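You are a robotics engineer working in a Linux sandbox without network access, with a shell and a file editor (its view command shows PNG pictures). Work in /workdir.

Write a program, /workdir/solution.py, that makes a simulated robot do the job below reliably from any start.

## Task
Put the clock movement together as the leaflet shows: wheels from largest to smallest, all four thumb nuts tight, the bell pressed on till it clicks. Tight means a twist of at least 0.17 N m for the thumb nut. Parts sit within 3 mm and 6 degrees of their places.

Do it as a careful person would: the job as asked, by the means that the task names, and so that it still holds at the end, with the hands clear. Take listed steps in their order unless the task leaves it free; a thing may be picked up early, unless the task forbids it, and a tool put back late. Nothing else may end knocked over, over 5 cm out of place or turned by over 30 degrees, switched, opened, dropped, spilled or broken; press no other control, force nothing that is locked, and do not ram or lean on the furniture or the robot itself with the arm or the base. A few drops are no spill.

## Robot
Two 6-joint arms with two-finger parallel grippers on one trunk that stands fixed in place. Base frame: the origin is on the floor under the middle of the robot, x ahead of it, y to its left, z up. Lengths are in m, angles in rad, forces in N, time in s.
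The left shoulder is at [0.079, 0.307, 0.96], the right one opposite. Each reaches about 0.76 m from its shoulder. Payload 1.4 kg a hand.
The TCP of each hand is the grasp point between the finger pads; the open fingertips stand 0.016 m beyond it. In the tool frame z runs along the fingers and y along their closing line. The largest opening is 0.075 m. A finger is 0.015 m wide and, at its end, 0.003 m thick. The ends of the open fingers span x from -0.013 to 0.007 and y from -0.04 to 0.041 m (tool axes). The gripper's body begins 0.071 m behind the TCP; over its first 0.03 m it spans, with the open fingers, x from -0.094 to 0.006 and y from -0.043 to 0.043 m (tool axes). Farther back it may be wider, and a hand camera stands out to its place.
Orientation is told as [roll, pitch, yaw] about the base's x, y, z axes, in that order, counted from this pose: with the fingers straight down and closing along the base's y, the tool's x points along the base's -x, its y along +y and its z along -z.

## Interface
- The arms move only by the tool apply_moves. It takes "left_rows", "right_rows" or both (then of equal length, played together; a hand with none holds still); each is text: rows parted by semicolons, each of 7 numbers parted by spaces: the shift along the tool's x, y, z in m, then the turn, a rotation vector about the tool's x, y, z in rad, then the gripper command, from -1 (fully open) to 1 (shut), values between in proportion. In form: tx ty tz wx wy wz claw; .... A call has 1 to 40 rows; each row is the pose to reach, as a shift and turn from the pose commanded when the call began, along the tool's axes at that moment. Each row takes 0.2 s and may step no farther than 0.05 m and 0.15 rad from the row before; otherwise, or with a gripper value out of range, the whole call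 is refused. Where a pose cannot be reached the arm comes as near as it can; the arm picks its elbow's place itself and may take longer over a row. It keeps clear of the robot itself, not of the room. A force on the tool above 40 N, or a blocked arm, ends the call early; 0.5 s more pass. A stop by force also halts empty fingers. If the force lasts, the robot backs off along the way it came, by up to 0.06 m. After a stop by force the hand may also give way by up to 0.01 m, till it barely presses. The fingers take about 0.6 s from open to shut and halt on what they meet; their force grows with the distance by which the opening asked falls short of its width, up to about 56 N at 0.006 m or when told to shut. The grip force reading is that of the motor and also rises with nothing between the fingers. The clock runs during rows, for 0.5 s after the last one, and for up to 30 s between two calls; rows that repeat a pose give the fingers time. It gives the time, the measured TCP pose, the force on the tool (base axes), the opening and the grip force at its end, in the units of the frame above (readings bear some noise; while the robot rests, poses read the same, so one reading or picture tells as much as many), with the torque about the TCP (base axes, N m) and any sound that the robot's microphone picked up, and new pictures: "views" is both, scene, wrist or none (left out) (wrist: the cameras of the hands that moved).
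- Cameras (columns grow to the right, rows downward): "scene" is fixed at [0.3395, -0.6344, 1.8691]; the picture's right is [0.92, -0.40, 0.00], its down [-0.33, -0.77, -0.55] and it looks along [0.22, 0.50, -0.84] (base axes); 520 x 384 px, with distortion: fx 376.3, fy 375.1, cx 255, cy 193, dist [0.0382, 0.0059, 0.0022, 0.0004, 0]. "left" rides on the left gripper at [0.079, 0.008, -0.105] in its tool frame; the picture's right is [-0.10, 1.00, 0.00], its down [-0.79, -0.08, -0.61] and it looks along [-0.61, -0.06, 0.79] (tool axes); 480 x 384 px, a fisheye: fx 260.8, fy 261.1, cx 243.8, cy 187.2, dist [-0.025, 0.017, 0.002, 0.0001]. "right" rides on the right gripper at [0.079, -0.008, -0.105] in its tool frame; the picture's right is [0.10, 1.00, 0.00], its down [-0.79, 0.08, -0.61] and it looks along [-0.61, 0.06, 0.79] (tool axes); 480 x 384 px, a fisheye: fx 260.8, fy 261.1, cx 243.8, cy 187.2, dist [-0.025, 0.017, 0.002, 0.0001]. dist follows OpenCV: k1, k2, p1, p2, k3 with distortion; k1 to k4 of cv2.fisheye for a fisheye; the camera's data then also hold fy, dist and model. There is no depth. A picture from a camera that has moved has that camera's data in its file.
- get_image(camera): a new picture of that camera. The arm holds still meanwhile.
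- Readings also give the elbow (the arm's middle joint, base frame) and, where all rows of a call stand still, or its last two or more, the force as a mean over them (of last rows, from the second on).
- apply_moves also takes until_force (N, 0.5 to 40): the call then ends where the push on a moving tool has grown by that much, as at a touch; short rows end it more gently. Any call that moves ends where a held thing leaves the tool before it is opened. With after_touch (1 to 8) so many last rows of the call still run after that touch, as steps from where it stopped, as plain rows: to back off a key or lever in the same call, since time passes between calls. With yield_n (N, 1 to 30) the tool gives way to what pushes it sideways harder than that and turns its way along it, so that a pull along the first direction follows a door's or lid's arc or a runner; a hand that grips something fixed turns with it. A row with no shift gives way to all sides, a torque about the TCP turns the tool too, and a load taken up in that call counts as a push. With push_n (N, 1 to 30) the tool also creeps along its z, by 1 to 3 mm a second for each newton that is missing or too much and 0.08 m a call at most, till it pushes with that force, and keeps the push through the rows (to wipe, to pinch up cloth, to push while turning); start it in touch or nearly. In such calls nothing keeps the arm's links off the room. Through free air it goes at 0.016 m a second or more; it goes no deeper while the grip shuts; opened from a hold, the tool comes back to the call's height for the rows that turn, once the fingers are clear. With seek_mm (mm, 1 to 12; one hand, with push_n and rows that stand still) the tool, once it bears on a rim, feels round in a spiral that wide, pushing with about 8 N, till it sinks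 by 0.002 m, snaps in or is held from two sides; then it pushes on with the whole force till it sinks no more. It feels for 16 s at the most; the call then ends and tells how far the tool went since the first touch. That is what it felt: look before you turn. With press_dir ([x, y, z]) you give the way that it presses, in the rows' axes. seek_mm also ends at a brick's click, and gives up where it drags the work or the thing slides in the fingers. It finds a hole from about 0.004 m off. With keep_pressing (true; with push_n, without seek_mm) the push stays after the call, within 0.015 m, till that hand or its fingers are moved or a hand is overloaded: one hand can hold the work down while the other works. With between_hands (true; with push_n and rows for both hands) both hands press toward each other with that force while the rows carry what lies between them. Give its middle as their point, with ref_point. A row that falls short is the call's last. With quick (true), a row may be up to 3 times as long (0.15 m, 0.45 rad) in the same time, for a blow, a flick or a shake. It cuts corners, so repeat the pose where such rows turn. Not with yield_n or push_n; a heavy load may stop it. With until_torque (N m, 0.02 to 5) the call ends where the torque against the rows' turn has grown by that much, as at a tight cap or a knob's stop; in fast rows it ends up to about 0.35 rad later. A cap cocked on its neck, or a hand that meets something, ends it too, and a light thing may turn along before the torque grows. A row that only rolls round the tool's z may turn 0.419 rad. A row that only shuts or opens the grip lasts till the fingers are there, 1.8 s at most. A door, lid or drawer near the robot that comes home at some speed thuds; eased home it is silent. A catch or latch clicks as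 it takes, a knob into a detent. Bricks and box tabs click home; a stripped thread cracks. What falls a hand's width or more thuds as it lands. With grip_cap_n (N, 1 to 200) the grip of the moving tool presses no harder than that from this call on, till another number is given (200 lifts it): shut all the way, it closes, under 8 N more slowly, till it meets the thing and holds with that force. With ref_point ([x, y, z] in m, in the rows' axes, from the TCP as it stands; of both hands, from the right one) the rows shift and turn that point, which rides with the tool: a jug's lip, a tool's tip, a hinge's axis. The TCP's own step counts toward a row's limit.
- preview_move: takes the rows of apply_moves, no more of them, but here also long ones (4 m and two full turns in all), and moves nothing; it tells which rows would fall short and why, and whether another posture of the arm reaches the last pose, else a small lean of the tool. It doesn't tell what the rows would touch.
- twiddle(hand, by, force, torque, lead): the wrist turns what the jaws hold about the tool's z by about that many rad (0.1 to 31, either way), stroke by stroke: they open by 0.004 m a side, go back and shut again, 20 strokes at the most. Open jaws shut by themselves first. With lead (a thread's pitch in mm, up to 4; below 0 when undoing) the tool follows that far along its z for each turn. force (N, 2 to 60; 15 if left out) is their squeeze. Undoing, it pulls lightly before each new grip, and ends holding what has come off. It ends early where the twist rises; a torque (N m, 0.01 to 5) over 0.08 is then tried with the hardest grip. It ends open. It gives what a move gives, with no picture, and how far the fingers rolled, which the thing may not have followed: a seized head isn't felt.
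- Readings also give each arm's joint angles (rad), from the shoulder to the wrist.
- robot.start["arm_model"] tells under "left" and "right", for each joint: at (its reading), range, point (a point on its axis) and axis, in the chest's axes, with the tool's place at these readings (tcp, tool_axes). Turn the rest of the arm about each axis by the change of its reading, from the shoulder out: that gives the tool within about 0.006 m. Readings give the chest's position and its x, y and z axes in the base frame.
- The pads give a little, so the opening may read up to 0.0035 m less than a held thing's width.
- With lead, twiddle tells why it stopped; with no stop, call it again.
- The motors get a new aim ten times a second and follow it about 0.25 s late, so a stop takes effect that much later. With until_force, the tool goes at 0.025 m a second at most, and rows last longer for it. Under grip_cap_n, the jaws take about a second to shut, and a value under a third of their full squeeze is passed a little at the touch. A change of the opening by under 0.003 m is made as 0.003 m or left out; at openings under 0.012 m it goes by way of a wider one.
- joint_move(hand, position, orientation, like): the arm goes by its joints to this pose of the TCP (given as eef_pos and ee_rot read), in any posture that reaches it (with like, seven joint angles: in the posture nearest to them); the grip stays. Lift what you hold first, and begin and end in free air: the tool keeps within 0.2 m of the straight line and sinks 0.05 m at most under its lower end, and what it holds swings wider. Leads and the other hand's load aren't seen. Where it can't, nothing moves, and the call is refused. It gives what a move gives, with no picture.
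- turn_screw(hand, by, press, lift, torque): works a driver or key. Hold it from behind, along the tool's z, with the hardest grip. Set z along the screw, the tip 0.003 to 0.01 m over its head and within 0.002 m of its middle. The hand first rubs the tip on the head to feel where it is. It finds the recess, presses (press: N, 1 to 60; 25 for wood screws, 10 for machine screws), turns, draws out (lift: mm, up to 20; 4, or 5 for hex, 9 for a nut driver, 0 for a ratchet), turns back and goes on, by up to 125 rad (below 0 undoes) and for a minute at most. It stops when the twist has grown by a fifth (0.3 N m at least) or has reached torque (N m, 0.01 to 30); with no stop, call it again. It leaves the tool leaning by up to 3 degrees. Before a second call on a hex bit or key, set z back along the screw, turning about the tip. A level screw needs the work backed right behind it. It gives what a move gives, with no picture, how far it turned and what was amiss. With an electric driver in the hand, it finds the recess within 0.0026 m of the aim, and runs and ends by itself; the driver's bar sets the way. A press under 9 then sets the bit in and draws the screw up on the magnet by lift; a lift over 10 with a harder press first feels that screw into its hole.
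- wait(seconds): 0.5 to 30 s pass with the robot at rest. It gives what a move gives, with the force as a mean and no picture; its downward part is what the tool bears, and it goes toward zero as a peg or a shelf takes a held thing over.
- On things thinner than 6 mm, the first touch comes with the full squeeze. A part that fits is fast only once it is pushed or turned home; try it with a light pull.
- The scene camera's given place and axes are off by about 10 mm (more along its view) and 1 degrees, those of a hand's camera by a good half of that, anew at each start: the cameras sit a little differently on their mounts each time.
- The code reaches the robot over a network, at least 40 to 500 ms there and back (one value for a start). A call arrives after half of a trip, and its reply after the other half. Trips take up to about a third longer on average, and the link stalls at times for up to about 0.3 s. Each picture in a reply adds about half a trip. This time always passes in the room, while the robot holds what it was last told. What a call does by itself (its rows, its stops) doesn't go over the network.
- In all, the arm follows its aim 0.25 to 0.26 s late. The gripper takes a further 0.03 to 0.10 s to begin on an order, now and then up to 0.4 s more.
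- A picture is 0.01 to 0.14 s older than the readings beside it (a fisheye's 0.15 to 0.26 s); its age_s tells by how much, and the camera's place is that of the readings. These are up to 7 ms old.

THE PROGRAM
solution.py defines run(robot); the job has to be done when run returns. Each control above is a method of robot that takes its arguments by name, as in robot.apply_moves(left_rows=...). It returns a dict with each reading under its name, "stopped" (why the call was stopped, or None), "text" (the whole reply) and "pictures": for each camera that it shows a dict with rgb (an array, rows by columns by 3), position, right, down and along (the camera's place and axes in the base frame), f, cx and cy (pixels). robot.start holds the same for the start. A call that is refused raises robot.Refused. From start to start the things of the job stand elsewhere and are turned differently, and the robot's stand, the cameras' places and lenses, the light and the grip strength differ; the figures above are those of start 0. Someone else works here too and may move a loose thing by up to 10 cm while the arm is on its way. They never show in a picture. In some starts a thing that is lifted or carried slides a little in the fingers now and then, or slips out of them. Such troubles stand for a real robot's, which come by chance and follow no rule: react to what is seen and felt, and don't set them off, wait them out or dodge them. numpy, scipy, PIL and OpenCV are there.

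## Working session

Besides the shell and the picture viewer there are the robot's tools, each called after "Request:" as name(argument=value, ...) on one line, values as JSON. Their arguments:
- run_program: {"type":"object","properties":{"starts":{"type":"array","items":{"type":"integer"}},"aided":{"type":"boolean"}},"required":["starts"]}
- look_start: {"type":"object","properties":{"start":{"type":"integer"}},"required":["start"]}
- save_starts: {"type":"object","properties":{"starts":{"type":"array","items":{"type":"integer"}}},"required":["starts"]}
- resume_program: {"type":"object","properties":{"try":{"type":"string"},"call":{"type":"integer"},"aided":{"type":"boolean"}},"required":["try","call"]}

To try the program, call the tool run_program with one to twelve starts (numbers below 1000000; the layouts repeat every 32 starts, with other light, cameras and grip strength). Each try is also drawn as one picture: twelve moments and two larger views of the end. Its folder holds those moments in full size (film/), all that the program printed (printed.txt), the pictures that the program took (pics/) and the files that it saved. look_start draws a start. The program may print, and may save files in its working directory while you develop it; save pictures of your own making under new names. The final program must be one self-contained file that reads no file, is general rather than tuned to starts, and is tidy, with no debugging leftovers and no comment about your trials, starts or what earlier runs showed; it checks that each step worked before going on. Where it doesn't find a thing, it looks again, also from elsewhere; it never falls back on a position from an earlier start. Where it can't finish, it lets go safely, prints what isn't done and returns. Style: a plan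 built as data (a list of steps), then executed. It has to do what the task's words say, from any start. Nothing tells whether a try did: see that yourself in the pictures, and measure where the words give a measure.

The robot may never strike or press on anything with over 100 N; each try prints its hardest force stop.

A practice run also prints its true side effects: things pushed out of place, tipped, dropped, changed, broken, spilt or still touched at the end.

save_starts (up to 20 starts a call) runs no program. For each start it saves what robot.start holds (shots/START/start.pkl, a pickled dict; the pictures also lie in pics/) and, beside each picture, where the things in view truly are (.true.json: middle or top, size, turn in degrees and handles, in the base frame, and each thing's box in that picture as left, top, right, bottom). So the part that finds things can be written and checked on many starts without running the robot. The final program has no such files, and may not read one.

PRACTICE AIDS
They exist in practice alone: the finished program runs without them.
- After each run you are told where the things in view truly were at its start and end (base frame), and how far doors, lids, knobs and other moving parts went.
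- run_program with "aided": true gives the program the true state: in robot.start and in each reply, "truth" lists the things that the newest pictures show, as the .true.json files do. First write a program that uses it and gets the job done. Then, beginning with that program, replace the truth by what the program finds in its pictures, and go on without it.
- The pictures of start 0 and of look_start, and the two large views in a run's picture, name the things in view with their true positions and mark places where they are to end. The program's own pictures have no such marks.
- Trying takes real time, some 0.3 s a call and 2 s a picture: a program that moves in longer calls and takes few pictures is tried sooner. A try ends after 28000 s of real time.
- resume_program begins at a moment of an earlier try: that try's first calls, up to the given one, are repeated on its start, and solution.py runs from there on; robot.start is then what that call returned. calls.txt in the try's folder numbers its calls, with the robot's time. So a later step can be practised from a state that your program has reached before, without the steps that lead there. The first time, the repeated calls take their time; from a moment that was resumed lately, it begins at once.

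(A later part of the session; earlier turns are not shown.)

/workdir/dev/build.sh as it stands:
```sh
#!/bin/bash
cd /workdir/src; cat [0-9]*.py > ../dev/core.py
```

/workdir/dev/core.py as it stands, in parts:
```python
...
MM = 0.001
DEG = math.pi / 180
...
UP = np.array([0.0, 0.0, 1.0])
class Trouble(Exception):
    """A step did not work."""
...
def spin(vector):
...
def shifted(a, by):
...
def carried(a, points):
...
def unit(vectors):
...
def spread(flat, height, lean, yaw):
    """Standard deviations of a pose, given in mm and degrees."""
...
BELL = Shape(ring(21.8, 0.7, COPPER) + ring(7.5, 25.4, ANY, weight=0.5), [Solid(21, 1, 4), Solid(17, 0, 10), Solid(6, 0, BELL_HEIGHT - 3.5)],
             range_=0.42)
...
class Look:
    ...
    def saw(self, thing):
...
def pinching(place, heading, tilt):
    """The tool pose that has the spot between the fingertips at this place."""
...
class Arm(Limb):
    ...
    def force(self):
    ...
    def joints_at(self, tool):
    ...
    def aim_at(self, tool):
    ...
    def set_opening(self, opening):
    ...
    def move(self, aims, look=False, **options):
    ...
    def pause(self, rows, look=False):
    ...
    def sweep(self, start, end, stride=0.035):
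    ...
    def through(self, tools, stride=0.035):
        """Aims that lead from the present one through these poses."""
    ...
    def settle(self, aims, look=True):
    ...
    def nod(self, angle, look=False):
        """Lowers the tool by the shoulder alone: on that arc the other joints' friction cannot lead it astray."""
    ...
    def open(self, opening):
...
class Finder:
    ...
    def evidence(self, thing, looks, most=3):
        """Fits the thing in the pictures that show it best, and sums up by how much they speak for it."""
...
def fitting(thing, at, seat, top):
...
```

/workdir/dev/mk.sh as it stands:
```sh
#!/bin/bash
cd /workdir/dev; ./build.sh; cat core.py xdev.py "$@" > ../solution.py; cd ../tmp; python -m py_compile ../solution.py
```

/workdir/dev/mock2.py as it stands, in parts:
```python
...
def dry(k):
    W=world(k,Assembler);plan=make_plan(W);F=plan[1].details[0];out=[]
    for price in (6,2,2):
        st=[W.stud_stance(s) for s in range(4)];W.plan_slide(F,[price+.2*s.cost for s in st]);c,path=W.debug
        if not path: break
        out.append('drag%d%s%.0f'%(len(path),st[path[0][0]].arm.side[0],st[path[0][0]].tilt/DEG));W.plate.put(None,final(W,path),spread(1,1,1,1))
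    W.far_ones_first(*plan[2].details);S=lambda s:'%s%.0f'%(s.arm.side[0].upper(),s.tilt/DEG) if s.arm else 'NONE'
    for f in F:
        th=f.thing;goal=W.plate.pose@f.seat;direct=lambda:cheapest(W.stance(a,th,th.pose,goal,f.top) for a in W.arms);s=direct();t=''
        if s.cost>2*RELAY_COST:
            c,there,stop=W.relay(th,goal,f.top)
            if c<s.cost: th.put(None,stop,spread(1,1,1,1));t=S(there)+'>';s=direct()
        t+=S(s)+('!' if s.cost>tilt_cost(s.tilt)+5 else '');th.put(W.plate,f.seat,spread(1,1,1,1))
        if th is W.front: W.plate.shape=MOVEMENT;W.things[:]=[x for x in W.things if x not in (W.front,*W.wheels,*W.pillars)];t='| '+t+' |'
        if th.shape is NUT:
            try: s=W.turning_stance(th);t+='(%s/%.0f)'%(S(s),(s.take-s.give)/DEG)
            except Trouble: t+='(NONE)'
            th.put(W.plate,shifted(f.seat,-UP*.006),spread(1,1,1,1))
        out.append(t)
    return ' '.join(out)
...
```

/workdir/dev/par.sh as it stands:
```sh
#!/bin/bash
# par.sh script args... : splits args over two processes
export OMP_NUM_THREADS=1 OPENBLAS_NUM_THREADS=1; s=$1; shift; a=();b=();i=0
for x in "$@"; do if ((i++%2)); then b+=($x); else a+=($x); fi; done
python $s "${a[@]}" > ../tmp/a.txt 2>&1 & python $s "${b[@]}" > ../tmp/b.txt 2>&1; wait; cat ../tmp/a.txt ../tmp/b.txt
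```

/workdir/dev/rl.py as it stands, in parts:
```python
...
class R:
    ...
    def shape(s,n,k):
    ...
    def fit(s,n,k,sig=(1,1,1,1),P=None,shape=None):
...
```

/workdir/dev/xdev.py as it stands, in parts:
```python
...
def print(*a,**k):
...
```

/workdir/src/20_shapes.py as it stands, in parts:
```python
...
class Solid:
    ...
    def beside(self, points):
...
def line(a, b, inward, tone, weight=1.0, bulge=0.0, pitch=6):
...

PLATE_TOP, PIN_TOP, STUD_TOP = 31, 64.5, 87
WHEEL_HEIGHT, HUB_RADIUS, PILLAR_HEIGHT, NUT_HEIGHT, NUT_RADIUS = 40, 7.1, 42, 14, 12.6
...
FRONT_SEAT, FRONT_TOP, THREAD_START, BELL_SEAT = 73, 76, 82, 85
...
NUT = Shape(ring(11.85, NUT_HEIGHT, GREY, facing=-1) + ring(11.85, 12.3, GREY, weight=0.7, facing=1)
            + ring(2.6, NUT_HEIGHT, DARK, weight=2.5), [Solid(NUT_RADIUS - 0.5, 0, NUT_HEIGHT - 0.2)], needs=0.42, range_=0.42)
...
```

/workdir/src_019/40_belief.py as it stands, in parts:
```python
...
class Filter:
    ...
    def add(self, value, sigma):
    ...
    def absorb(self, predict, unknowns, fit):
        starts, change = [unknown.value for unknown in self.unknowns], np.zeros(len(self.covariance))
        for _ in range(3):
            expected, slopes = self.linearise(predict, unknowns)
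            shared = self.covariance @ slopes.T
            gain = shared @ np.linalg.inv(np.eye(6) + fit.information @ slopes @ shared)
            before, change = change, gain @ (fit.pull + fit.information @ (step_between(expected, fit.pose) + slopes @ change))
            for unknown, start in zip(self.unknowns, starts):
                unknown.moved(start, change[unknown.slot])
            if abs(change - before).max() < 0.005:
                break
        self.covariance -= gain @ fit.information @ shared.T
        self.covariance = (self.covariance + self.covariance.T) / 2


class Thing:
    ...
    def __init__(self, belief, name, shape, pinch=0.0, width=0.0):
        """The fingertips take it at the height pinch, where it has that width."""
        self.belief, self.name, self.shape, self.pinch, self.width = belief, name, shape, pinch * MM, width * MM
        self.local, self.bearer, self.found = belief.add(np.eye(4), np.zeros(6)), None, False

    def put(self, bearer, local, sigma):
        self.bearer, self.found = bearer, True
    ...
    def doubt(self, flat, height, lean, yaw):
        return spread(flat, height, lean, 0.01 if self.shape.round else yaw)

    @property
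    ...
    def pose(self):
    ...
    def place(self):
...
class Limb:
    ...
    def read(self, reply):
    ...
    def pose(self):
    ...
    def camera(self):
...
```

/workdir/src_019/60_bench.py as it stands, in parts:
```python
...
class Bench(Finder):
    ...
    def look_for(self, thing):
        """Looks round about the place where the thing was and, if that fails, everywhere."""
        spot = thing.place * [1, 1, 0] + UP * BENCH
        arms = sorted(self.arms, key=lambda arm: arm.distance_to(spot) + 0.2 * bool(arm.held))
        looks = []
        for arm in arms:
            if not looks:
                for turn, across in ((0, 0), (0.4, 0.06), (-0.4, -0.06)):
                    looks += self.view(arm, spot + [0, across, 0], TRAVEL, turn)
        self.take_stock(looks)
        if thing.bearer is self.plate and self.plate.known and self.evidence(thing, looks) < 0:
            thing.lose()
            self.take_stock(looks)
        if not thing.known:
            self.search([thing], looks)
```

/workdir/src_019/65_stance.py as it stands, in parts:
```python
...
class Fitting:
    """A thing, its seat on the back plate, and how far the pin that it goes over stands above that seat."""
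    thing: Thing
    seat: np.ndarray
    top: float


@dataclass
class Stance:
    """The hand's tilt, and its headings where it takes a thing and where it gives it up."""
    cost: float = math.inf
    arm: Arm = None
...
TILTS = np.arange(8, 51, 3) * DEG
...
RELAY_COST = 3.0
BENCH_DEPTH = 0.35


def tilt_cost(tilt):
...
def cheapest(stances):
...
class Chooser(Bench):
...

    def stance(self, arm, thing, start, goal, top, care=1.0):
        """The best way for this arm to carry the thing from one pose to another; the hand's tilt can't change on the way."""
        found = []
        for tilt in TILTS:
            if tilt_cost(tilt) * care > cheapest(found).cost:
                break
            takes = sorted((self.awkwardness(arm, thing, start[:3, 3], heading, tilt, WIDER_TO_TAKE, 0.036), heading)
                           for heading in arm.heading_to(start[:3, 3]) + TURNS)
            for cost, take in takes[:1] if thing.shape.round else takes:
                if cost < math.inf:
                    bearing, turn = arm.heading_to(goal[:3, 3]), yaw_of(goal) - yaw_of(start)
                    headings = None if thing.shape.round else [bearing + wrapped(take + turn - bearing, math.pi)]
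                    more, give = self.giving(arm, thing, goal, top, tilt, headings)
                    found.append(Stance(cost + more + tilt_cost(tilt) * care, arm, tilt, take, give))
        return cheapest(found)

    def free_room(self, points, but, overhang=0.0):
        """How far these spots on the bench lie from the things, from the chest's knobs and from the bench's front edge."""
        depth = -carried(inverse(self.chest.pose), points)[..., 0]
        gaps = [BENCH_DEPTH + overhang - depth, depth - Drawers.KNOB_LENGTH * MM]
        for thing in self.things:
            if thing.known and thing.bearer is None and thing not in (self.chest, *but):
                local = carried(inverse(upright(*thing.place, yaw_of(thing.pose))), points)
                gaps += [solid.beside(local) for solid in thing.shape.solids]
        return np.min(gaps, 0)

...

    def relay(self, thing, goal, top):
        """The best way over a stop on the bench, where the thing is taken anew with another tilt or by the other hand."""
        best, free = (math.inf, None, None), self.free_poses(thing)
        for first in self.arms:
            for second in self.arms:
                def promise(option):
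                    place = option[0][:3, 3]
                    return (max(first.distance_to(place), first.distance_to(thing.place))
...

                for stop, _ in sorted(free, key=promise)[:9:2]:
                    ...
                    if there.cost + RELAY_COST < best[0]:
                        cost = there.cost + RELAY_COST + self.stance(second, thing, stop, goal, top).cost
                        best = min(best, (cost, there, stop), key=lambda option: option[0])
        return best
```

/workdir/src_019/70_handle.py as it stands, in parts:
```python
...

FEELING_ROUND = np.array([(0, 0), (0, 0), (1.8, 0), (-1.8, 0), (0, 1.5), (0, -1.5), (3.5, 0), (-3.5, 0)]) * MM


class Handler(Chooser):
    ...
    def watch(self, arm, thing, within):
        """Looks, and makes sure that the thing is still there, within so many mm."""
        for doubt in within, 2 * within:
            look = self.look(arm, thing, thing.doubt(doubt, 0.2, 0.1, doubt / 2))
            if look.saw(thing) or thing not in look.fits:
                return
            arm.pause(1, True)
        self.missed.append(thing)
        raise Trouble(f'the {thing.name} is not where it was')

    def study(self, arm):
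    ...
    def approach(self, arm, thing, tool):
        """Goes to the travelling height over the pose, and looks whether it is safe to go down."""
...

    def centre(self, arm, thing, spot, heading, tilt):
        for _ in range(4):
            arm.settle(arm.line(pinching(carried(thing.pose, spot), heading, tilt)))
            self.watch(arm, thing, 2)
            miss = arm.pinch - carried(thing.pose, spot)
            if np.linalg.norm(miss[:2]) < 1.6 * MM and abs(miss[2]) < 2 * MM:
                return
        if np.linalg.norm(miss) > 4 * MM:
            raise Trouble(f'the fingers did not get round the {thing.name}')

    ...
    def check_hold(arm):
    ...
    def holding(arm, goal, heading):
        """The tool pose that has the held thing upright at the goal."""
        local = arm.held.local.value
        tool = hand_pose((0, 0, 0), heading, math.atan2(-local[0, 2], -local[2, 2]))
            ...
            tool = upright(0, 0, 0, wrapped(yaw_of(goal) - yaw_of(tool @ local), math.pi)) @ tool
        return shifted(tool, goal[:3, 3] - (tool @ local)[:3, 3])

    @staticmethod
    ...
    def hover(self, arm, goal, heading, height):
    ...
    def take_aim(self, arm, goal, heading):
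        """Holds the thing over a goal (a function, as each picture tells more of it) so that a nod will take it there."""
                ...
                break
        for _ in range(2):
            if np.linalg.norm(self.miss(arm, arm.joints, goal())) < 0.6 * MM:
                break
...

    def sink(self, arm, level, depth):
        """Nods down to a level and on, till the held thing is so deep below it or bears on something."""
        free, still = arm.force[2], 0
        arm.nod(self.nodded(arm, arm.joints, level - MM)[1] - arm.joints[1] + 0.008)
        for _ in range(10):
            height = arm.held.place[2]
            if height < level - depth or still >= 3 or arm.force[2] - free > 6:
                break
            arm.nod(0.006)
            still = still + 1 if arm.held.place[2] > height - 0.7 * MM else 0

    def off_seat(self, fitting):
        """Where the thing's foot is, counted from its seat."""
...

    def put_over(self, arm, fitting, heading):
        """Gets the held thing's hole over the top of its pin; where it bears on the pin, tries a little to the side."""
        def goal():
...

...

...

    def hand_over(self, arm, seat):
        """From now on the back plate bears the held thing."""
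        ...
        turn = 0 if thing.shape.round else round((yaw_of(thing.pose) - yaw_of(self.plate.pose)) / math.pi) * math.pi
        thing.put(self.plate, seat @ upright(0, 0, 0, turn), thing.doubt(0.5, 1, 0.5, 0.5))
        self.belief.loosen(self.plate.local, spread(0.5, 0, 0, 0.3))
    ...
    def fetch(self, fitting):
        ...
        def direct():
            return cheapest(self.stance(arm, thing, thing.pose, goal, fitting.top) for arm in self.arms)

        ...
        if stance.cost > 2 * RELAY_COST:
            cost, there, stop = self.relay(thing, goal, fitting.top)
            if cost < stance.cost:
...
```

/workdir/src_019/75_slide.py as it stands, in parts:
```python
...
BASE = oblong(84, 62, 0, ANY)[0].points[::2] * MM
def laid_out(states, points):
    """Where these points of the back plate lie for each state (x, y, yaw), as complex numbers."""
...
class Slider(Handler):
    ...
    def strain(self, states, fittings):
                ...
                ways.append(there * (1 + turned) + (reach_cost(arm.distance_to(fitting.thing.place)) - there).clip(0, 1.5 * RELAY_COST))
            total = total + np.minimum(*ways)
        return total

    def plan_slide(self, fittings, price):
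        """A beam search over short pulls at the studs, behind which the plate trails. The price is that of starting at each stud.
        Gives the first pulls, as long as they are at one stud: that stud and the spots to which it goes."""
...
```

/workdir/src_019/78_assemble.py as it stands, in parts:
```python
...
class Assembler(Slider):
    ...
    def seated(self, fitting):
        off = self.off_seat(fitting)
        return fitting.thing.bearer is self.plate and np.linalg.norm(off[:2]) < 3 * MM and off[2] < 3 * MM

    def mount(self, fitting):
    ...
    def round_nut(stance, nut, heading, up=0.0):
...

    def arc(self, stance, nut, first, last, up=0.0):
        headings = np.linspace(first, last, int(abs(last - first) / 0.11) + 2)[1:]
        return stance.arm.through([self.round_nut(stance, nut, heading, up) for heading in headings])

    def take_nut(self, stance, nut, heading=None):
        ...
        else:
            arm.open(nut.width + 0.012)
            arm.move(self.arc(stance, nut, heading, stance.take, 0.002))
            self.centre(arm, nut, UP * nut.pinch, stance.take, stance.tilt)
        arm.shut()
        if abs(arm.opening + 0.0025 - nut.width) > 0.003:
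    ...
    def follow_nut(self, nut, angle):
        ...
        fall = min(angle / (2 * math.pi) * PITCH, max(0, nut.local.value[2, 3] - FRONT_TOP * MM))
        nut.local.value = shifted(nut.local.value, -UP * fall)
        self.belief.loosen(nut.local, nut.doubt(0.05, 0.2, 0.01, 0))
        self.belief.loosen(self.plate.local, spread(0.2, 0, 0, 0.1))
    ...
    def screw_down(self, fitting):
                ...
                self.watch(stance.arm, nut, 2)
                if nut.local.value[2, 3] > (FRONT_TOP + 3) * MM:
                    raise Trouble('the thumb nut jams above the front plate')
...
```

```bash
cd /workdir; python - <<'E'
def sub(f,a,b):
    s=open(f).read(); assert s.count(a)==1,(f,a,s.count(a)); s=s.replace(a,b); open(f,'w').write(s)
f='src/20_shapes.py'
sub(f,"PLATE_TOP, PIN_TOP, STUD_TOP = 31, 64.5, 87","PLATE_TOP, PIN_TOP, STUD_TOP = 31, 65, 87")
f='src/40_belief.py'
sub(f,"""        self.local, self.bearer, self.found = belief.add(np.eye(4), np.zeros(6)), None, False
""","""        self.local, self.bearer, self.found = belief.add(np.eye(4), np.zeros(6)), None, False
        self.screwed = 0.0
""")
sub(f,"""        return spread(flat, height, lean, 0.01 if self.shape.round else yaw)
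""","""        return spread(min(flat, 0.05) if self.fast else flat, height, lean, 0.01 if self.shape.round else yaw)

    @property
    def fast(self):
        \"\"\"Whether it has been screwed on so far that it can't leave its stud.\"\"\"
        return self.screwed > 1.5
""")
f='src/60_bench.py'
sub(f,"""        if thing.bearer is self.plate and self.plate.known and self.evidence(thing, looks) < 0:""",
"""        if thing.bearer is self.plate and self.plate.known and not thing.fast and self.evidence(thing, looks) < 0:""")
f='src/65_stance.py'
sub(f,"""        found = []
        for tilt in TILTS:
            if tilt_cost(tilt) * care > cheapest(found).cost:""","""        found = []
        for tilt in TILTS:
            if tilt_cost(tilt) * care > cheapest(found).cost:""")
sub(f,"""def stance(self, arm, thing, start, goal, top, care=1.0):""","""def stance(self, arm, thing, start, goal, top, care=1.0):""")
sub(f,"""                gaps += [solid.beside(local) for solid in thing.shape.solids]""",
"""                gaps += [solid.beside(local) - FINGER_ROOM * thing.shape.round for solid in thing.shape.solids]""")
sub(f,"""BENCH_DEPTH = 0.35
""","""BENCH_DEPTH, FINGER_ROOM = 0.35, 0.012
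""")
sub(f,"""    seat: np.ndarray
    top: float
""","""    seat: np.ndarray
    top: float

    @property
    def care(self):
        \"\"\"How much an upright hand matters: a short thing in a tilted hand is hard to judge.\"\"\"
        return 2.5 if self.thing.shape is NUT else 1.0
""")
sub(f,"""    def relay(self, thing, goal, top):
        \"\"\"The best way over a stop on the bench, where the thing is taken anew with another tilt or by the other hand.\"\"\"
""","""    def relay(self, thing, goal, top, care):
        \"\"\"The best way over a stop on the bench, where the thing is taken anew with another tilt or by the other hand.\"\"\"
""")
sub(f,"self.stance(second, thing, stop, goal, top).cost","self.stance(second, thing, stop, goal, top, care).cost")
f='src/70_handle.py'
sub(f,"""FEELING_ROUND = np.array([(0, 0), (0, 0), (1.8, 0), (-1.8, 0), (0, 1.5), (0, -1.5), (3.5, 0), (-3.5, 0)]) * MM
""","""FEELING_ROUND = np.array([(0, 0), (0, 0), (-1.8, 0), (1.8, 0), (0, 1.5), (0, -1.5), (-3.5, 0), (3.5, 0)]) * MM
SOUNDING = np.array([0, 4]) * MM
""")
sub(f,"""        for doubt in within, 2 * within:
            look = self.look(arm, thing, thing.doubt(doubt, 0.2, 0.1, doubt / 2))
            if look.saw(thing) or thing not in look.fits:
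                return
            arm.pause(1, True)
        self.missed.append(thing)""","""        for doubt in within, 2 * within:
            look = self.look(arm, thing, thing.doubt(doubt, 0.2, 0.1, doubt / 2))
            if look.saw(thing) or thing not in look.fits or thing.fast and look.saw(self.plate):
                return
            arm.pause(1, True)
        if look.fits[thing].score > thing.shape.needs - 0.12:
            return
        self.missed.append(thing)""")
sub(f,"""    def centre(self, arm, thing, spot, heading, tilt):
        for _ in range(4):
            arm.settle(arm.line(pinching(carried(thing.pose, spot), heading, tilt)))
            self.watch(arm, thing, 2)
            miss = arm.pinch - carried(thing.pose, spot)
            if np.linalg.norm(miss[:2]) < 1.6 * MM and abs(miss[2]) < 2 * MM:
                return
""","""    def centre(self, arm, thing, spot, heading, tilt, aims=None):
        \"\"\"Brings the fingertips closely round the spot, first by these aims if any are given.\"\"\"
        for _ in range(4):
            arm.settle(aims or arm.line(pinching(carried(thing.pose, spot), heading, tilt)))
            self.watch(arm, thing, 2)
            aims, miss = None, arm.pinch - carried(thing.pose, spot)
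            if np.linalg.norm(miss[:2]) < (2.3 if thing.fast else 1.6) * MM and abs(miss[2]) < 2 * MM:
                return
""")
sub(f,"""        \"\"\"The tool pose that has the held thing upright at the goal.\"\"\"
""","""        \"\"\"The tool pose that has the held thing at the goal: upright, or leaning a little to spare the arm a full stretch.\"\"\"
""")
sub(f,"""        return shifted(tool, goal[:3, 3] - (tool @ local)[:3, 3])
""","""        for lean in range(4):
            leaning = pose(axes=spin(-tool[:3, 1] * lean * DEG)) @ tool
            placed = shifted(leaning, goal[:3, 3] - (leaning @ local)[:3, 3])
            if arm.joints_at(placed)[2] > 0.6:
                break
        return placed
""")
sub(f,"""        for _ in range(2):
            if np.linalg.norm(self.miss(arm, arm.joints, goal())) < 0.6 * MM:""","""        for _ in range(3):
            if np.linalg.norm(self.miss(arm, arm.joints, goal())) < 0.7 * MM:""")
a=open(f).read();i=a.index("    def put_over(self");j=a.index("    def hand_over(self")
a=a[:i]+'''    def bear_at(self, arm, fitting, height):
        """The held thing bears at this height over its seat. That tells what pictures tell least: how far from the camera it is."""
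        thing = fitting.thing
        sight = unit(thing.place - arm.camera[:3, 3])
        way = 17 * sight * sight[2] + UP
        wrong = np.clip(height - self.off_seat(fitting)[2], -3.5 * MM, 3.5 * MM)
        thing.local.value = shifted(thing.local.value, arm.pose[:3, :3].T @ way * wrong / way[2])

    def put_over(self, arm, fitting, heading):
        """Gets the held thing's hole over the top of its pin; where it bears on the pin, tries a little to the side.
        A nut is first made to bear beside its hole."""
        def goal():
            return shifted(self.plate.pose @ fitting.seat, spin(UP * heading) @ [*aside, fitting.top])

        aside, depth = FEELING_ROUND[0], min(fitting.top - 0.5 * MM, 8 * MM)
        self.approach(arm, self.plate, self.hover(arm, goal(), heading, 0.018))
        self.check_hold(arm)
        arm.settle(arm.line(self.hover(arm, goal(), heading, 0.018)))
        self.watch(arm, self.plate, 3)
        for aside in [SOUNDING] * (fitting.thing.shape is NUT) + list(FEELING_ROUND):
            self.take_aim(arm, goal, heading)
            above = arm.aim - np.eye(6)[1] * 0.015
            bears = self.sink(arm, goal()[2, 3], depth + 2 * MM * (aside is SOUNDING))
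            self.look(arm, self.plate)
            self.check_hold(arm)
            off = self.off_seat(fitting)
            if off[2] < fitting.top - 0.62 * depth and np.linalg.norm(off[:2]) < 5 * MM and aside is not SOUNDING:
                return
            if bears and fitting.thing.shape.round:
                self.bear_at(arm, fitting, fitting.top)
            arm.move(arm.sweep(arm.aim, above))
        raise Trouble(f'the {fitting.thing.name} did not go over its pin')

    def lower(self, arm, fitting, heading):
        """Slides the held thing down its pin."""
        for beyond in 0.004, 0.008, 0.012, 0.016:
            aims = arm.line(self.holding(arm, shifted(self.plate.pose @ fitting.seat, -UP * beyond), heading), 0.004)
            arm.move(aims + aims[-1:])
            if self.off_seat(fitting)[2] < 1.5 * MM:
                break
        self.look(arm, self.plate)
        self.check_hold(arm)
        if self.off_seat(fitting)[2] > 6 * MM:
            raise Trouble(f'the {fitting.thing.name} is stuck on its pin')
        if fitting.thing.shape is NUT:
            self.bear_at(arm, fitting, 0)
            if np.linalg.norm(self.off_seat(fitting)[:2]) > 5 * MM:
                raise Trouble('the thumb nut is beside its stud')

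'''+a[j:]
open(f,'w').write(a)
sub(f,"""        \"\"\"Nods down to a level and on, till the held thing is so deep below it or bears on something.\"\"\"
""","""        \"\"\"Nods down to a level and on, till the held thing is so deep below it or bears on something; tells whether it bears.\"\"\"
""")
sub(f,"""        for _ in range(10):
            height = arm.held.place[2]
            if height < level - depth or still >= 3 or arm.force[2] - free > 6:
                break
            arm.nod(0.006)
            still = still + 1 if arm.held.place[2] > height - 0.7 * MM else 0
""","""        for _ in range(10):
            height = arm.held.place[2]
            if height < level - depth or still >= 3 or arm.force[2] - free > 6:
                break
            arm.nod(0.006)
            still = still + 1 if arm.held.place[2] > height - 0.7 * MM else 0
        return arm.held.place[2] >= level - depth
""")
sub(f,"""goal, fitting.top) for arm in self.arms)""","""goal, fitting.top, fitting.care) for arm in self.arms)""")
sub(f,"""self.relay(thing, goal, fitting.top)""","""self.relay(thing, goal, fitting.top, fitting.care)""")
sub(f,"""thing.doubt(0.5, 1, 0.5, 0.5))""","""thing.doubt(0.4, 0.7, 0.5, 0.5))""")
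f='src/78_assemble.py'
sub(f,"""        return fitting.thing.bearer is self.plate and np.linalg.norm(off[:2]) < 3 * MM and off[2] < 3 * MM
""","""        return fitting.thing.fast or fitting.thing.bearer is self.plate and np.linalg.norm(off[:2]) < 3 * MM and off[2] < 3 * MM
""")
sub(f,"""    def arc(self, stance, nut, first, last, up=0.0):
        headings = np.linspace(first, last, int(abs(last - first) / 0.11) + 2)[1:]
        return stance.arm.through([self.round_nut(stance, nut, heading, up) for heading in headings])
""","""    def arc(self, stance, nut, first, last, up=0.0):
        headings = np.linspace(first, last, int(abs(last - first) / 0.11) + 2)[1:]
        return stance.arm.through([self.round_nut(stance, nut, heading, up) for heading in headings])
""")
sub(f,"""            arm.open(nut.width + 0.012)
            arm.move(self.arc(stance, nut, heading, stance.take, 0.002))
            self.centre(arm, nut, UP * nut.pinch, stance.take, stance.tilt)
""","""            arm.set_opening(nut.width + 0.012)
            back = [arm.aim] * 4 + self.arc(stance, nut, heading, stance.take, 0.002)[:-1] + [arm.aim_at(self.round_nut(stance, nut, stance.take))]
            self.centre(arm, nut, UP * nut.pinch, stance.take, stance.tilt, back)
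""")
sub(f,"""        nut.local.value = shifted(nut.local.value, -UP * fall)
""","""        nut.local.value, nut.screwed = shifted(nut.local.value, -UP * fall), nut.screwed + angle
""")
sub(f,"""                if nut.local.value[2, 3] > (FRONT_TOP + 3) * MM:""","""                if nut.screwed < 8 * math.pi and nut.local.value[2, 3] > (FRONT_TOP + 2.5) * MM:""")
f='dev/mock2.py'
sub(f,"goal,f.top) for a","goal,f.top,f.care) for a")
sub(f,"W.relay(th,goal,f.top)","W.relay(th,goal,f.top,f.care)")
E
cd dev; ./build.sh; time ./par.sh mock2.py $(seq 0 31) | sort -n | cut -c1-200
```

```text
0 L26 L32 R38>R8 L23>R8 R20 R29 L17 L8>R8 | R8 | R35>R17(R26/120) R35>R8(R8/140) R20>R8(R8/140) R8(R8/140) R35>R8 t31
1 L8 L8 L8 L8 L8 L11 L8 L8 | R8 | R17(L8/140) R8(L8/140) R8(L8/140) R8(L8/140) R17 t9
2 drag22r17 drag5r17 L23 L17 L17 L14 R11 L17 L26 L8 | R8 | R29>R8(R8/140) R14(R8/140) R8(R8/140) R8(L8/140) R8 t13
3 drag9l17 L11 L14 L8 L14 L26 L11 L14 L8 | R38>R23 | R23>R11(R11/140) R23>L8(L8/140) R8(R8/140) R14(L8/140) R14 t14
4 drag19r17 L8 L14 L8 R20 L11 L20 L8 L8 | R8 | R23>R8(L8/140) R8(R8/140) R8(L8/140) R8(L8/140) R8 t12
5 drag21r17 L20 L8 L23 L29 L11 L11 L8 L8 | R8 | R23>R8(R8/140) R17(R8/140) R8(L8/140) R8(L8/140) R8 t29
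6 L8 L8 L8 L17 L8 L11 L8 L8 | R8 | R26>L8(L8/140) R8(L8/140) R8(L8/140) R8(L8/140) R8 t11
7 drag15r17 L14 L17 L26 R29 R17 R23 L8 L20 | R8 | R35>R8(R11/140) R17(R8/140) R8(L8/140) R8(R8/140) R8 t13
8 L11 L11 L8 L11 L26 L11 L14 L8 | R17 | R29!(L29/100) R20>L8(L8/140) R8(R8/140) R8(L8/140) R20 t11
9 drag16l17 L11 L8 L8 L8 L8 L23 L8 L8 | R17 | R47>L8(L8/140) R41>R17(R23/120) R35>L8(L8/140) R20>R8(L8/140) R20 t16
10 drag14l17 L11 L17 L20 L23 L20 L32 L8 L17 | R32 | R44>R38!(L26/120) R20(R26/100) R23!(L8/140) R8(R8/140) R23 t13
11 drag13l17 L8 L8 L8 L8 L11 L23 L8 L8 | R8 | R35>L8(L8/140) R32>R8(R8/140) R8(L8/140) R8(L8/140) R8 t18
12 drag11l17 L8 L8 L8 L8 L8 L8 L8 L8 | R8 | R47>L8(L8/140) R8(L8/140) R8(L8/140) R8(L8/140) R8 t13
13 L11 L11 L11 L14 L11 L23 L8 L11 | R20 | R35>L8(L8/140) R8(R8/140) R8(L8/140) R8(R8/140) R8 t9
14 drag7l17 L17 L17 L17 L20 L14 L29 L8 L17 | R8 | R29>L11(L11/140) R17(R8/140) R8(L8/140) R8(R8/140) R8 t12
15 drag15l20 L11 L8 L8 L8 L8 L23 L8 L8 | R29 | R29>L8(L8/140) R8(R8/140) R8(L8/140) R8(L8/140) R8 t10
16 drag8l17 L11 L14 L23 R17 R14 R20 L8 L17 | R8 | R29>R14(R17/140) R23>R8(R8/140) R8(L8/140) R8(R8/140) R8 t15
17 drag13r17 L17 L20 L8 L8 L23 L8 L17 L8 | R8 | R47>R8(R8/140) R11(L8/140) R8(R8/140) R8(L8/140) R29 t10
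18 drag16l17 L8 L8 L8 L8 L8 L8 L8 L8 | R8 | R44>L8(L8/140) R23>L8(L8/140) L8(L8/140) R8(L8/140) R11 t15
19 drag7l17 L23 L23 L11 L17 R14 L8 L23 L8 | R14 | R8(R8/140) R8(L8/140) R8(R8/140) R11(L8/140) R26 t8
20 drag22r29 L17 L11 L11 L11 L14 L29 L8 L17 | R11 | R32!(L17/140) R29>R11(R11/140) R14(L8/140) R8(R8/140) R41>R17 t13
21 drag17l17 L14 L11 L14 L23 L8 L23 L8 L11 | R17 | R11(L8/140) R8(R8/140) R8(L8/140) R8(R8/140) R8 t7
22 drag7l17 L8 L8 L8 L11 L8 L20 L8 L8 | L38>L14 | R20(L8/140) R14(R8/140) R8(L8/140) R8(L8/140) R8 t11
23 L8 L8 L8 L8 L8 L17 L8 L8 | R17 | R17(L8/140) R8(R8/140) R8(L8/140) R8(L8/140) R35>L8 t15
24 drag9l17 L11 L8 L8 R20 R17 L11 L8 L8 | R8 | R8(R8/140) R11(R8/140) R8(L8/140) R8(L8/140) R8 t8
25 L8 L8 L8 L8 L11 L8 L8 L8 | L17 | R17>L8(L8/140) R14>L8(L8/140) L8(L8/140) R8>L8(L8/140) R26 t21
26 L8 L8 L8 L14 L8 L23 L8 L14 | R17 | R29>L8(L8/140) R8(R8/140) R8(L8/140) R8(R8/140) R8 t10
27 drag11r20 R32 L8>R23 R23 R23 R38 R26 R23 R32 | R20 | R38!(R44/60) R26!(R29/80) R14(R23/140) R20>R8(R8/140) R20 t36
28 drag11r26 L20 L17 L11 L8 L23 L32 L8 L11 | R20 | R32>L23!(L29/100) R26!(R32/100) R14(L8/140) R8(R8/140) R26 t13
29 drag22l17 drag14l17 L8 L8 L8 L8 L8 L8 L8 L8 | L26 | R8>L8(L8/140) R8>L8(L8/140) R8>L8(L8/140) R8>L8(L8/140) R8>L8 t26
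30 drag19r26 L11 L8 L8 L8 L8 L23 L8 L11 | R8 | R26!(L8/140) R23>R8(R8/140) R8(L8/140) R8(L8/140) R8 t13
31 drag4l17 L8 L8 L8 L8 R14 L8 L11 L8 | R8 | R38>R8(R8/140) R32>L8(L8/140) R8(R8/140) R8(L8/140) R20 t17
real	4m18.674s
user	7m42.780s
sys	0m6.527s
```

```bash
cd /workdir/dev; cp core.py core_keep.py; sed -i 's/BENCH_DEPTH, FINGER_ROOM = 0.35, 0.012/BENCH_DEPTH, FINGER_ROOM = 0.35, 0.0/' core.py; ./par.sh mock2.py 0 8 10 18 20 27 28 30 | sort -n | cut -c1-200; mv core_keep.py core.py; cat mock.py | head -50
```

```text
0 L26 L32 R38>R8 L23>R8 R20 R29 L17 L8>R8 | R8 | R35>R17(R26/120) R35>R8(R8/140) R20>R8(R8/140) R8(R8/140) R35>R8 t31
8 L11 L11 L8 L11 L26 L11 L14 L8 | R17 | R29!(L29/100) R20>L8(L8/140) R8(R8/140) R8(L8/140) R20 t11
10 drag16l17 L11 L20 L20 L23 L20 L32 L8 L20 | R32 | R44>R35!(L26/120) R20(R26/100) R23!(L8/140) R8(R8/140) R23 t15
18 drag22l17 L8 L8 L8 L8 L11 L8 L8 L8 | R8 | R44>L11(L11/140) R23>L8(L8/140) NONE!(L8/140) R8(L8/140) R8 t22
20 drag22r29 L17 L11 L11 L11 L14 L29 L8 L17 | R11 | R32!(L17/140) R29>R11(R11/140) R14(L8/140) R8(R8/140) R41>R17 t13
27 drag13r20 L8>R17 L8>R26 R23 R17 R26 R29 R23 R32 | R17 | R26!(R26/80) R29!(R32/80) R8(R8/140) R11!(R11/140) R17 t36
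28 drag13r26 L20 L17 L11 L8 L23 L32 L8 L11 | R20 | R35!(L29/100) R26!(R32/100) R14(L8/140) R8(L8/140) R26 t11
30 drag19r26 L11 L8 L8 L8 L8 L23 L8 L11 | R8 | R26!(L8/140) R23>R8(R8/140) R8(L8/140) R8(L8/140) R8 t12
import pickle,sys,time
from core import *
from lay import layout
from s13 import truth,NM
np.set_printoptions(precision=2,suppress=True,linewidth=200)
class R: start=pickle.load(open('../shots/0/start.pkl','rb'))
def rests():
    out={}
    for k in range(32):
        T=layout(k);r=[t for t in T if t['name']=='plate rest'];F=[t for t in T if t['name']=='clock front plate'][0]
        out[k]=(r[0]['centre'][:2],r[0]['yaw']) if r else (F['centre'][:2],90) if F['foot_top_z'][0]>.765 else None
    return out
RESTS=rests()
def world(k,cls):
    W=cls(R);T=truth(k);used=[]
    for th in W.things:
        if th in (W.chest,W.rest) or th.bearer: continue
        t=[t for t in T if t['name']==NM.get(th.name,th.name) and id(t) not in used][0];used.append(id(t))
        th.put(None,upright(*t['centre'][:2],t['foot_top_z'][0] if th is W.front else BENCH,t['yaw']*DEG),spread(1,1,1,1))
    if RESTS[k]: W.rest.put(None,upright(*RESTS[k][0],BENCH,RESTS[k][1]*DEG),spread(1,1,1,1))
    X=max(pickle.load(open('../tmp/chest.pkl','rb'))[k],max(carried(t.pose,t.shape.points)[:,0].max() for t in W.things if t.known)+.025)
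    W.chest.put(None,upright(X,0,BENCH),spread(1,1,1,1));return W
def fittings(W):
    seat=lambda at,z:pose(np.array([*at,z])*MM)
    return ([Fitting(t,seat(a,31),.0335) for t,a in zip(W.wheels,PINS)]+[Fitting(t,seat(a,31),.056) for t,a in zip(W.pillars,STUDS)]+[Fitting(W.front,seat((0,0),73),.0145)]
      +[Fitting(t,seat(a,82),.005) for t,a in zip(W.nuts,STUDS)]+[Fitting(W.bell,seat((0,0),85),.01)])
def final(W,path):
    P=W.plate.pose
    for stud,spot in path:
        s=complex(*carried(P,np.array([*STUDS[stud],0])*MM)[:2]);l=s-complex(*P[:2,3]);t=(l.conjugate()*(spot-s)).imag/(.055**2+abs(l)**2);m=spot-l*np.exp(1j*t);P=upright(m.real,m.imag,BENCH,yaw_of(P)+t)
    return P
if __name__=='__main__':
  for k in map(int,sys.argv[1:]):
    t0=time.time();W=world(k,Slider);F=fittings(W);st=[W.stud_stance(s) for s in range(4)];W.plan_slide(F,[2.5+.2*s.cost for s in st]);c,path=W.debug
    s0=W.strain(np.array([[*W.plate.place[:2],yaw_of(W.plate.pose)]]),F)[0];P=final(W,path)
    d=lambda P:' '.join('/'.join('%.0f'%(100*a.distance_to(carried(P,np.array([*s,0])*MM))) for a in W.arms) for s in STUDS)
    print(k,'X%.2f'%W.chest.place[0],'%.0f->%.0f'%(s0,c),''.join(str(p[0]) for p in path),W.plate.place[:2],P[:2,3],'%.0f'%(wrapped(yaw_of(P)-yaw_of(W.plate.pose))/DEG),d(P),'t%.1f'%(time.time()-t0),flush=True)
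```

```bash
cd /workdir; python - <<'E'
def sub(f,a,b):
    s=open(f).read(); assert s.count(a)==1,(f,a,s.count(a)); s=s.replace(a,b); open(f,'w').write(s)
f='src/65_stance.py'
sub(f," - FINGER_ROOM * thing.shape.round for solid"," for solid")
sub(f,"BENCH_DEPTH, FINGER_ROOM = 0.35, 0.012\n","BENCH_DEPTH = 0.35\n")
f='src/75_slide.py'
sub(f,"""            total = total + np.minimum(*ways)
""","""            total = total + np.minimum(*ways)
            if fitting.thing.shape in (NUT, BELL):
                gap = abs(laid_out(states, BASE) - complex(*fitting.thing.place[:2])).min(1)
                total = total + 400 * (0.036 - gap).clip(0)
""")
E
cd dev; ./build.sh; ./par.sh mock2.py 0 8 10 18 20 27 28 30 9 29 2 5| sort -n | cut -c1-200
```

```text
0 L26 L32 R38>R8 L23>R8 R20 R29 L17 L8>R8 | R8 | R35>R17(R26/120) R35>R8(R8/140) R20>R8(R8/140) R8(R8/140) R35>R8 t30
2 drag22r17 drag5r17 L23 L17 L17 L14 R11 L17 L26 L8 | R8 | R29>R8(R8/140) R14(R8/140) R8(R8/140) R8(L8/140) R8 t14
5 drag21r17 L20 L8 L23 L29 L11 L11 L8 L8 | R8 | R23>L11(L11/140) L11(R8/140) R8(L8/140) R8(L8/140) R8 t20
8 L11 L11 L8 L11 L26 L11 L14 L8 | R17 | R29!(L29/100) R20>L8(L8/140) R8(R8/140) R8(L8/140) R20 t11
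9 drag16l17 L11 L8 L8 L8 L8 L23 L8 L8 | R17 | R47>L8(L8/140) R41>R17(R23/120) R35>L8(L8/140) R20>R8(L8/140) R20 t16
10 drag16l17 L11 L17 L17 L23 L32 L20 L20 L8 | R32 | R44>R23!(R29/100) R14>L32!(L23/120) R8(R8/140) R23!(L8/140) R23 t19
18 drag15l17 L8 L8 L8 L8 L8 L8 L8 L8 | R8 | R44>L8(L8/140) R23>L8(L8/140) L8(L8/140) R8(L8/140) R11 t17
20 drag22r29 L17 L11 L11 L11 L14 L29 L8 L17 | R11 | R32!(L17/140) R29>R11(R11/140) R14(L8/140) R8(R8/140) R41>R17 t14
27 drag12r20 L8>R17 L8>R20 R23 R20 R29 R29 R23 R32 | R17 | R26!(R32/100) R29!(R32/80) R8(R8/140) R11!(R11/140) R20 t36
28 drag13r26 L20 L17 L11 L8 L23 L32 L8 L11 | R20 | R35!(L29/100) R26!(R32/100) R14(L8/140) R8(L8/140) R26 t12
29 drag22l17 drag14l17 L8 L8 L8 L8 L8 L8 L8 L8 | L26 | R8>L8(L8/140) R8>L8(L8/140) R8>L8(L8/140) R8>L8(L8/140) R8>L8 t28
30 drag19r26 L11 L8 L8 L8 L8 L23 L8 L11 | R8 | R26!(L8/140) R23>R8(R8/140) R8(L8/140) R8(L8/140) R8 t14
```

```bash
cd /workdir/dev; ./par.sh s13.py $(cd ../runs; ls -d 018*) 2>&1 | cut -c1-330; python - <<'E'
from rl import *
r=R('019_start87')
for n in (147,148,149,157,158,159):
    if n in r.looks:
        k=[i for i,t in enumerate(r.looks[n]['things']) if t[0]=='small wheel'][0]
        print(n,'%.2f'%r.fit(n,k,(2,1,1,1)).score,end='; ')
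E
python rp.py 019_start84 019_start65
```

```text
32 TT chest 0.727 [80|76] board 9/-1°/z1 [89|-17] front 10/0°/z-1 [55|-24] back  10/0°/z0 [79|-28] plate 12/-0°/z0 [110|0] bell 13 [107|0] n 12 [146|11] n 10 [143|11] n 11 [102|11] n 14 [92|11] pegs 8 8 9 9 9 9 9 9 t51
35 TT chest 0.728 [67|51] board 6/-1°/z-1 [85|-9] front 11/-0°/z-0 [33|-15] back  8/-1°/z-1 [70|-100] plate ?0.48,-0.11 [96|-16] bell 10 [76|0] n 9 [128|-8] n 9 [127|0] n 10 [118|0] n 10 [80|0] pegs 4 4 6 6 4 5 5 6 t49
51 TT chest 0.641 [88|45] board 14/2°/z0 [86|-20] front 18/2°/z-0 [61|-24] back  11/1°/z-0 [76|-24] plate 14/2°/z1 [130|-22] bell 21 [110|0] n 10 [147|12] n 19 [142|14] n 18 [99|21] n 16 [97|22] pegs 15 17 15 13 16 14 14 11 t52
34 TT chest 0.679 [84|73] board 7/-1°/z1 [84|-18] front 10/-1°/z0 [65|-9] back  13/-1°/z-1 [70|-20] plate 11/-1°/z0 [116|-32] bell 14 [68|0] n 12 [144|22] n 14 [143|22] n 15 [136|21] n 17 [55|43] pegs 8 7 8 9 6 6 7 7 t50
42 TT chest 0.783 [79|27] board 4/0°/z0 [97|-100] front 5/0°/z4 [54|-15] back  5/1°/z-1 [86|-100] plate 4/0°/z1 [105|14] bell 3 [89|0] n 4 [142|7] n 3 [136|1] n 3 [133|9] n MISSING [-100|9] pegs 4 4 4 4 5 5 5 5 t53
52 TT chest 0.723 [74|37] board 15/-1°/z-0 [77|-20] front 21/-2°/z0 [51|-17] back  21/-2°/z-1 [68|-15] plate ?0.49,-0.21 [91|-12] bell 24 [105|0] n 24 [127|0] n WRONG0.45,-0.42 [84|0] n WRONG0.62,-0.42 [59|0] n MISSING [-100|9] pegs 15 16 16 17 13 14 14 16 t52
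147 0.56; 148 0.56; 157 0.58; 158 0.57; range [-5.6 -0.8  0.9  1.4 -1.9  2.7 -1.9  0.4] rms [2.5 0.6 1.1]
[[-5.6  0.1 -2.1 -0.6 85.7 60.7]
 [-0.8 -0.2 -0.7 -1.3 88.9 58.9]
 [ 0.9 -0.   1.6  0.3 88.2 39.6]
 [ 1.4 -1.   0.   0.8 66.2 40.6]
 [-1.9 -0.2  0.9 -1.1 70.9 42.5]
 [ 2.7  0.2 -0.5 -0.1 85.6 40.9]
 [-1.9  0.1  0.1 -0.7 66.8 38.6]
 [ 0.4 -1.4 -0.7  0.9 90.1 43.2]]
```

```bash
cd /workdir/dev; ./mk.sh; cp -r ../src ../src_020
```

```text
(no output)
```

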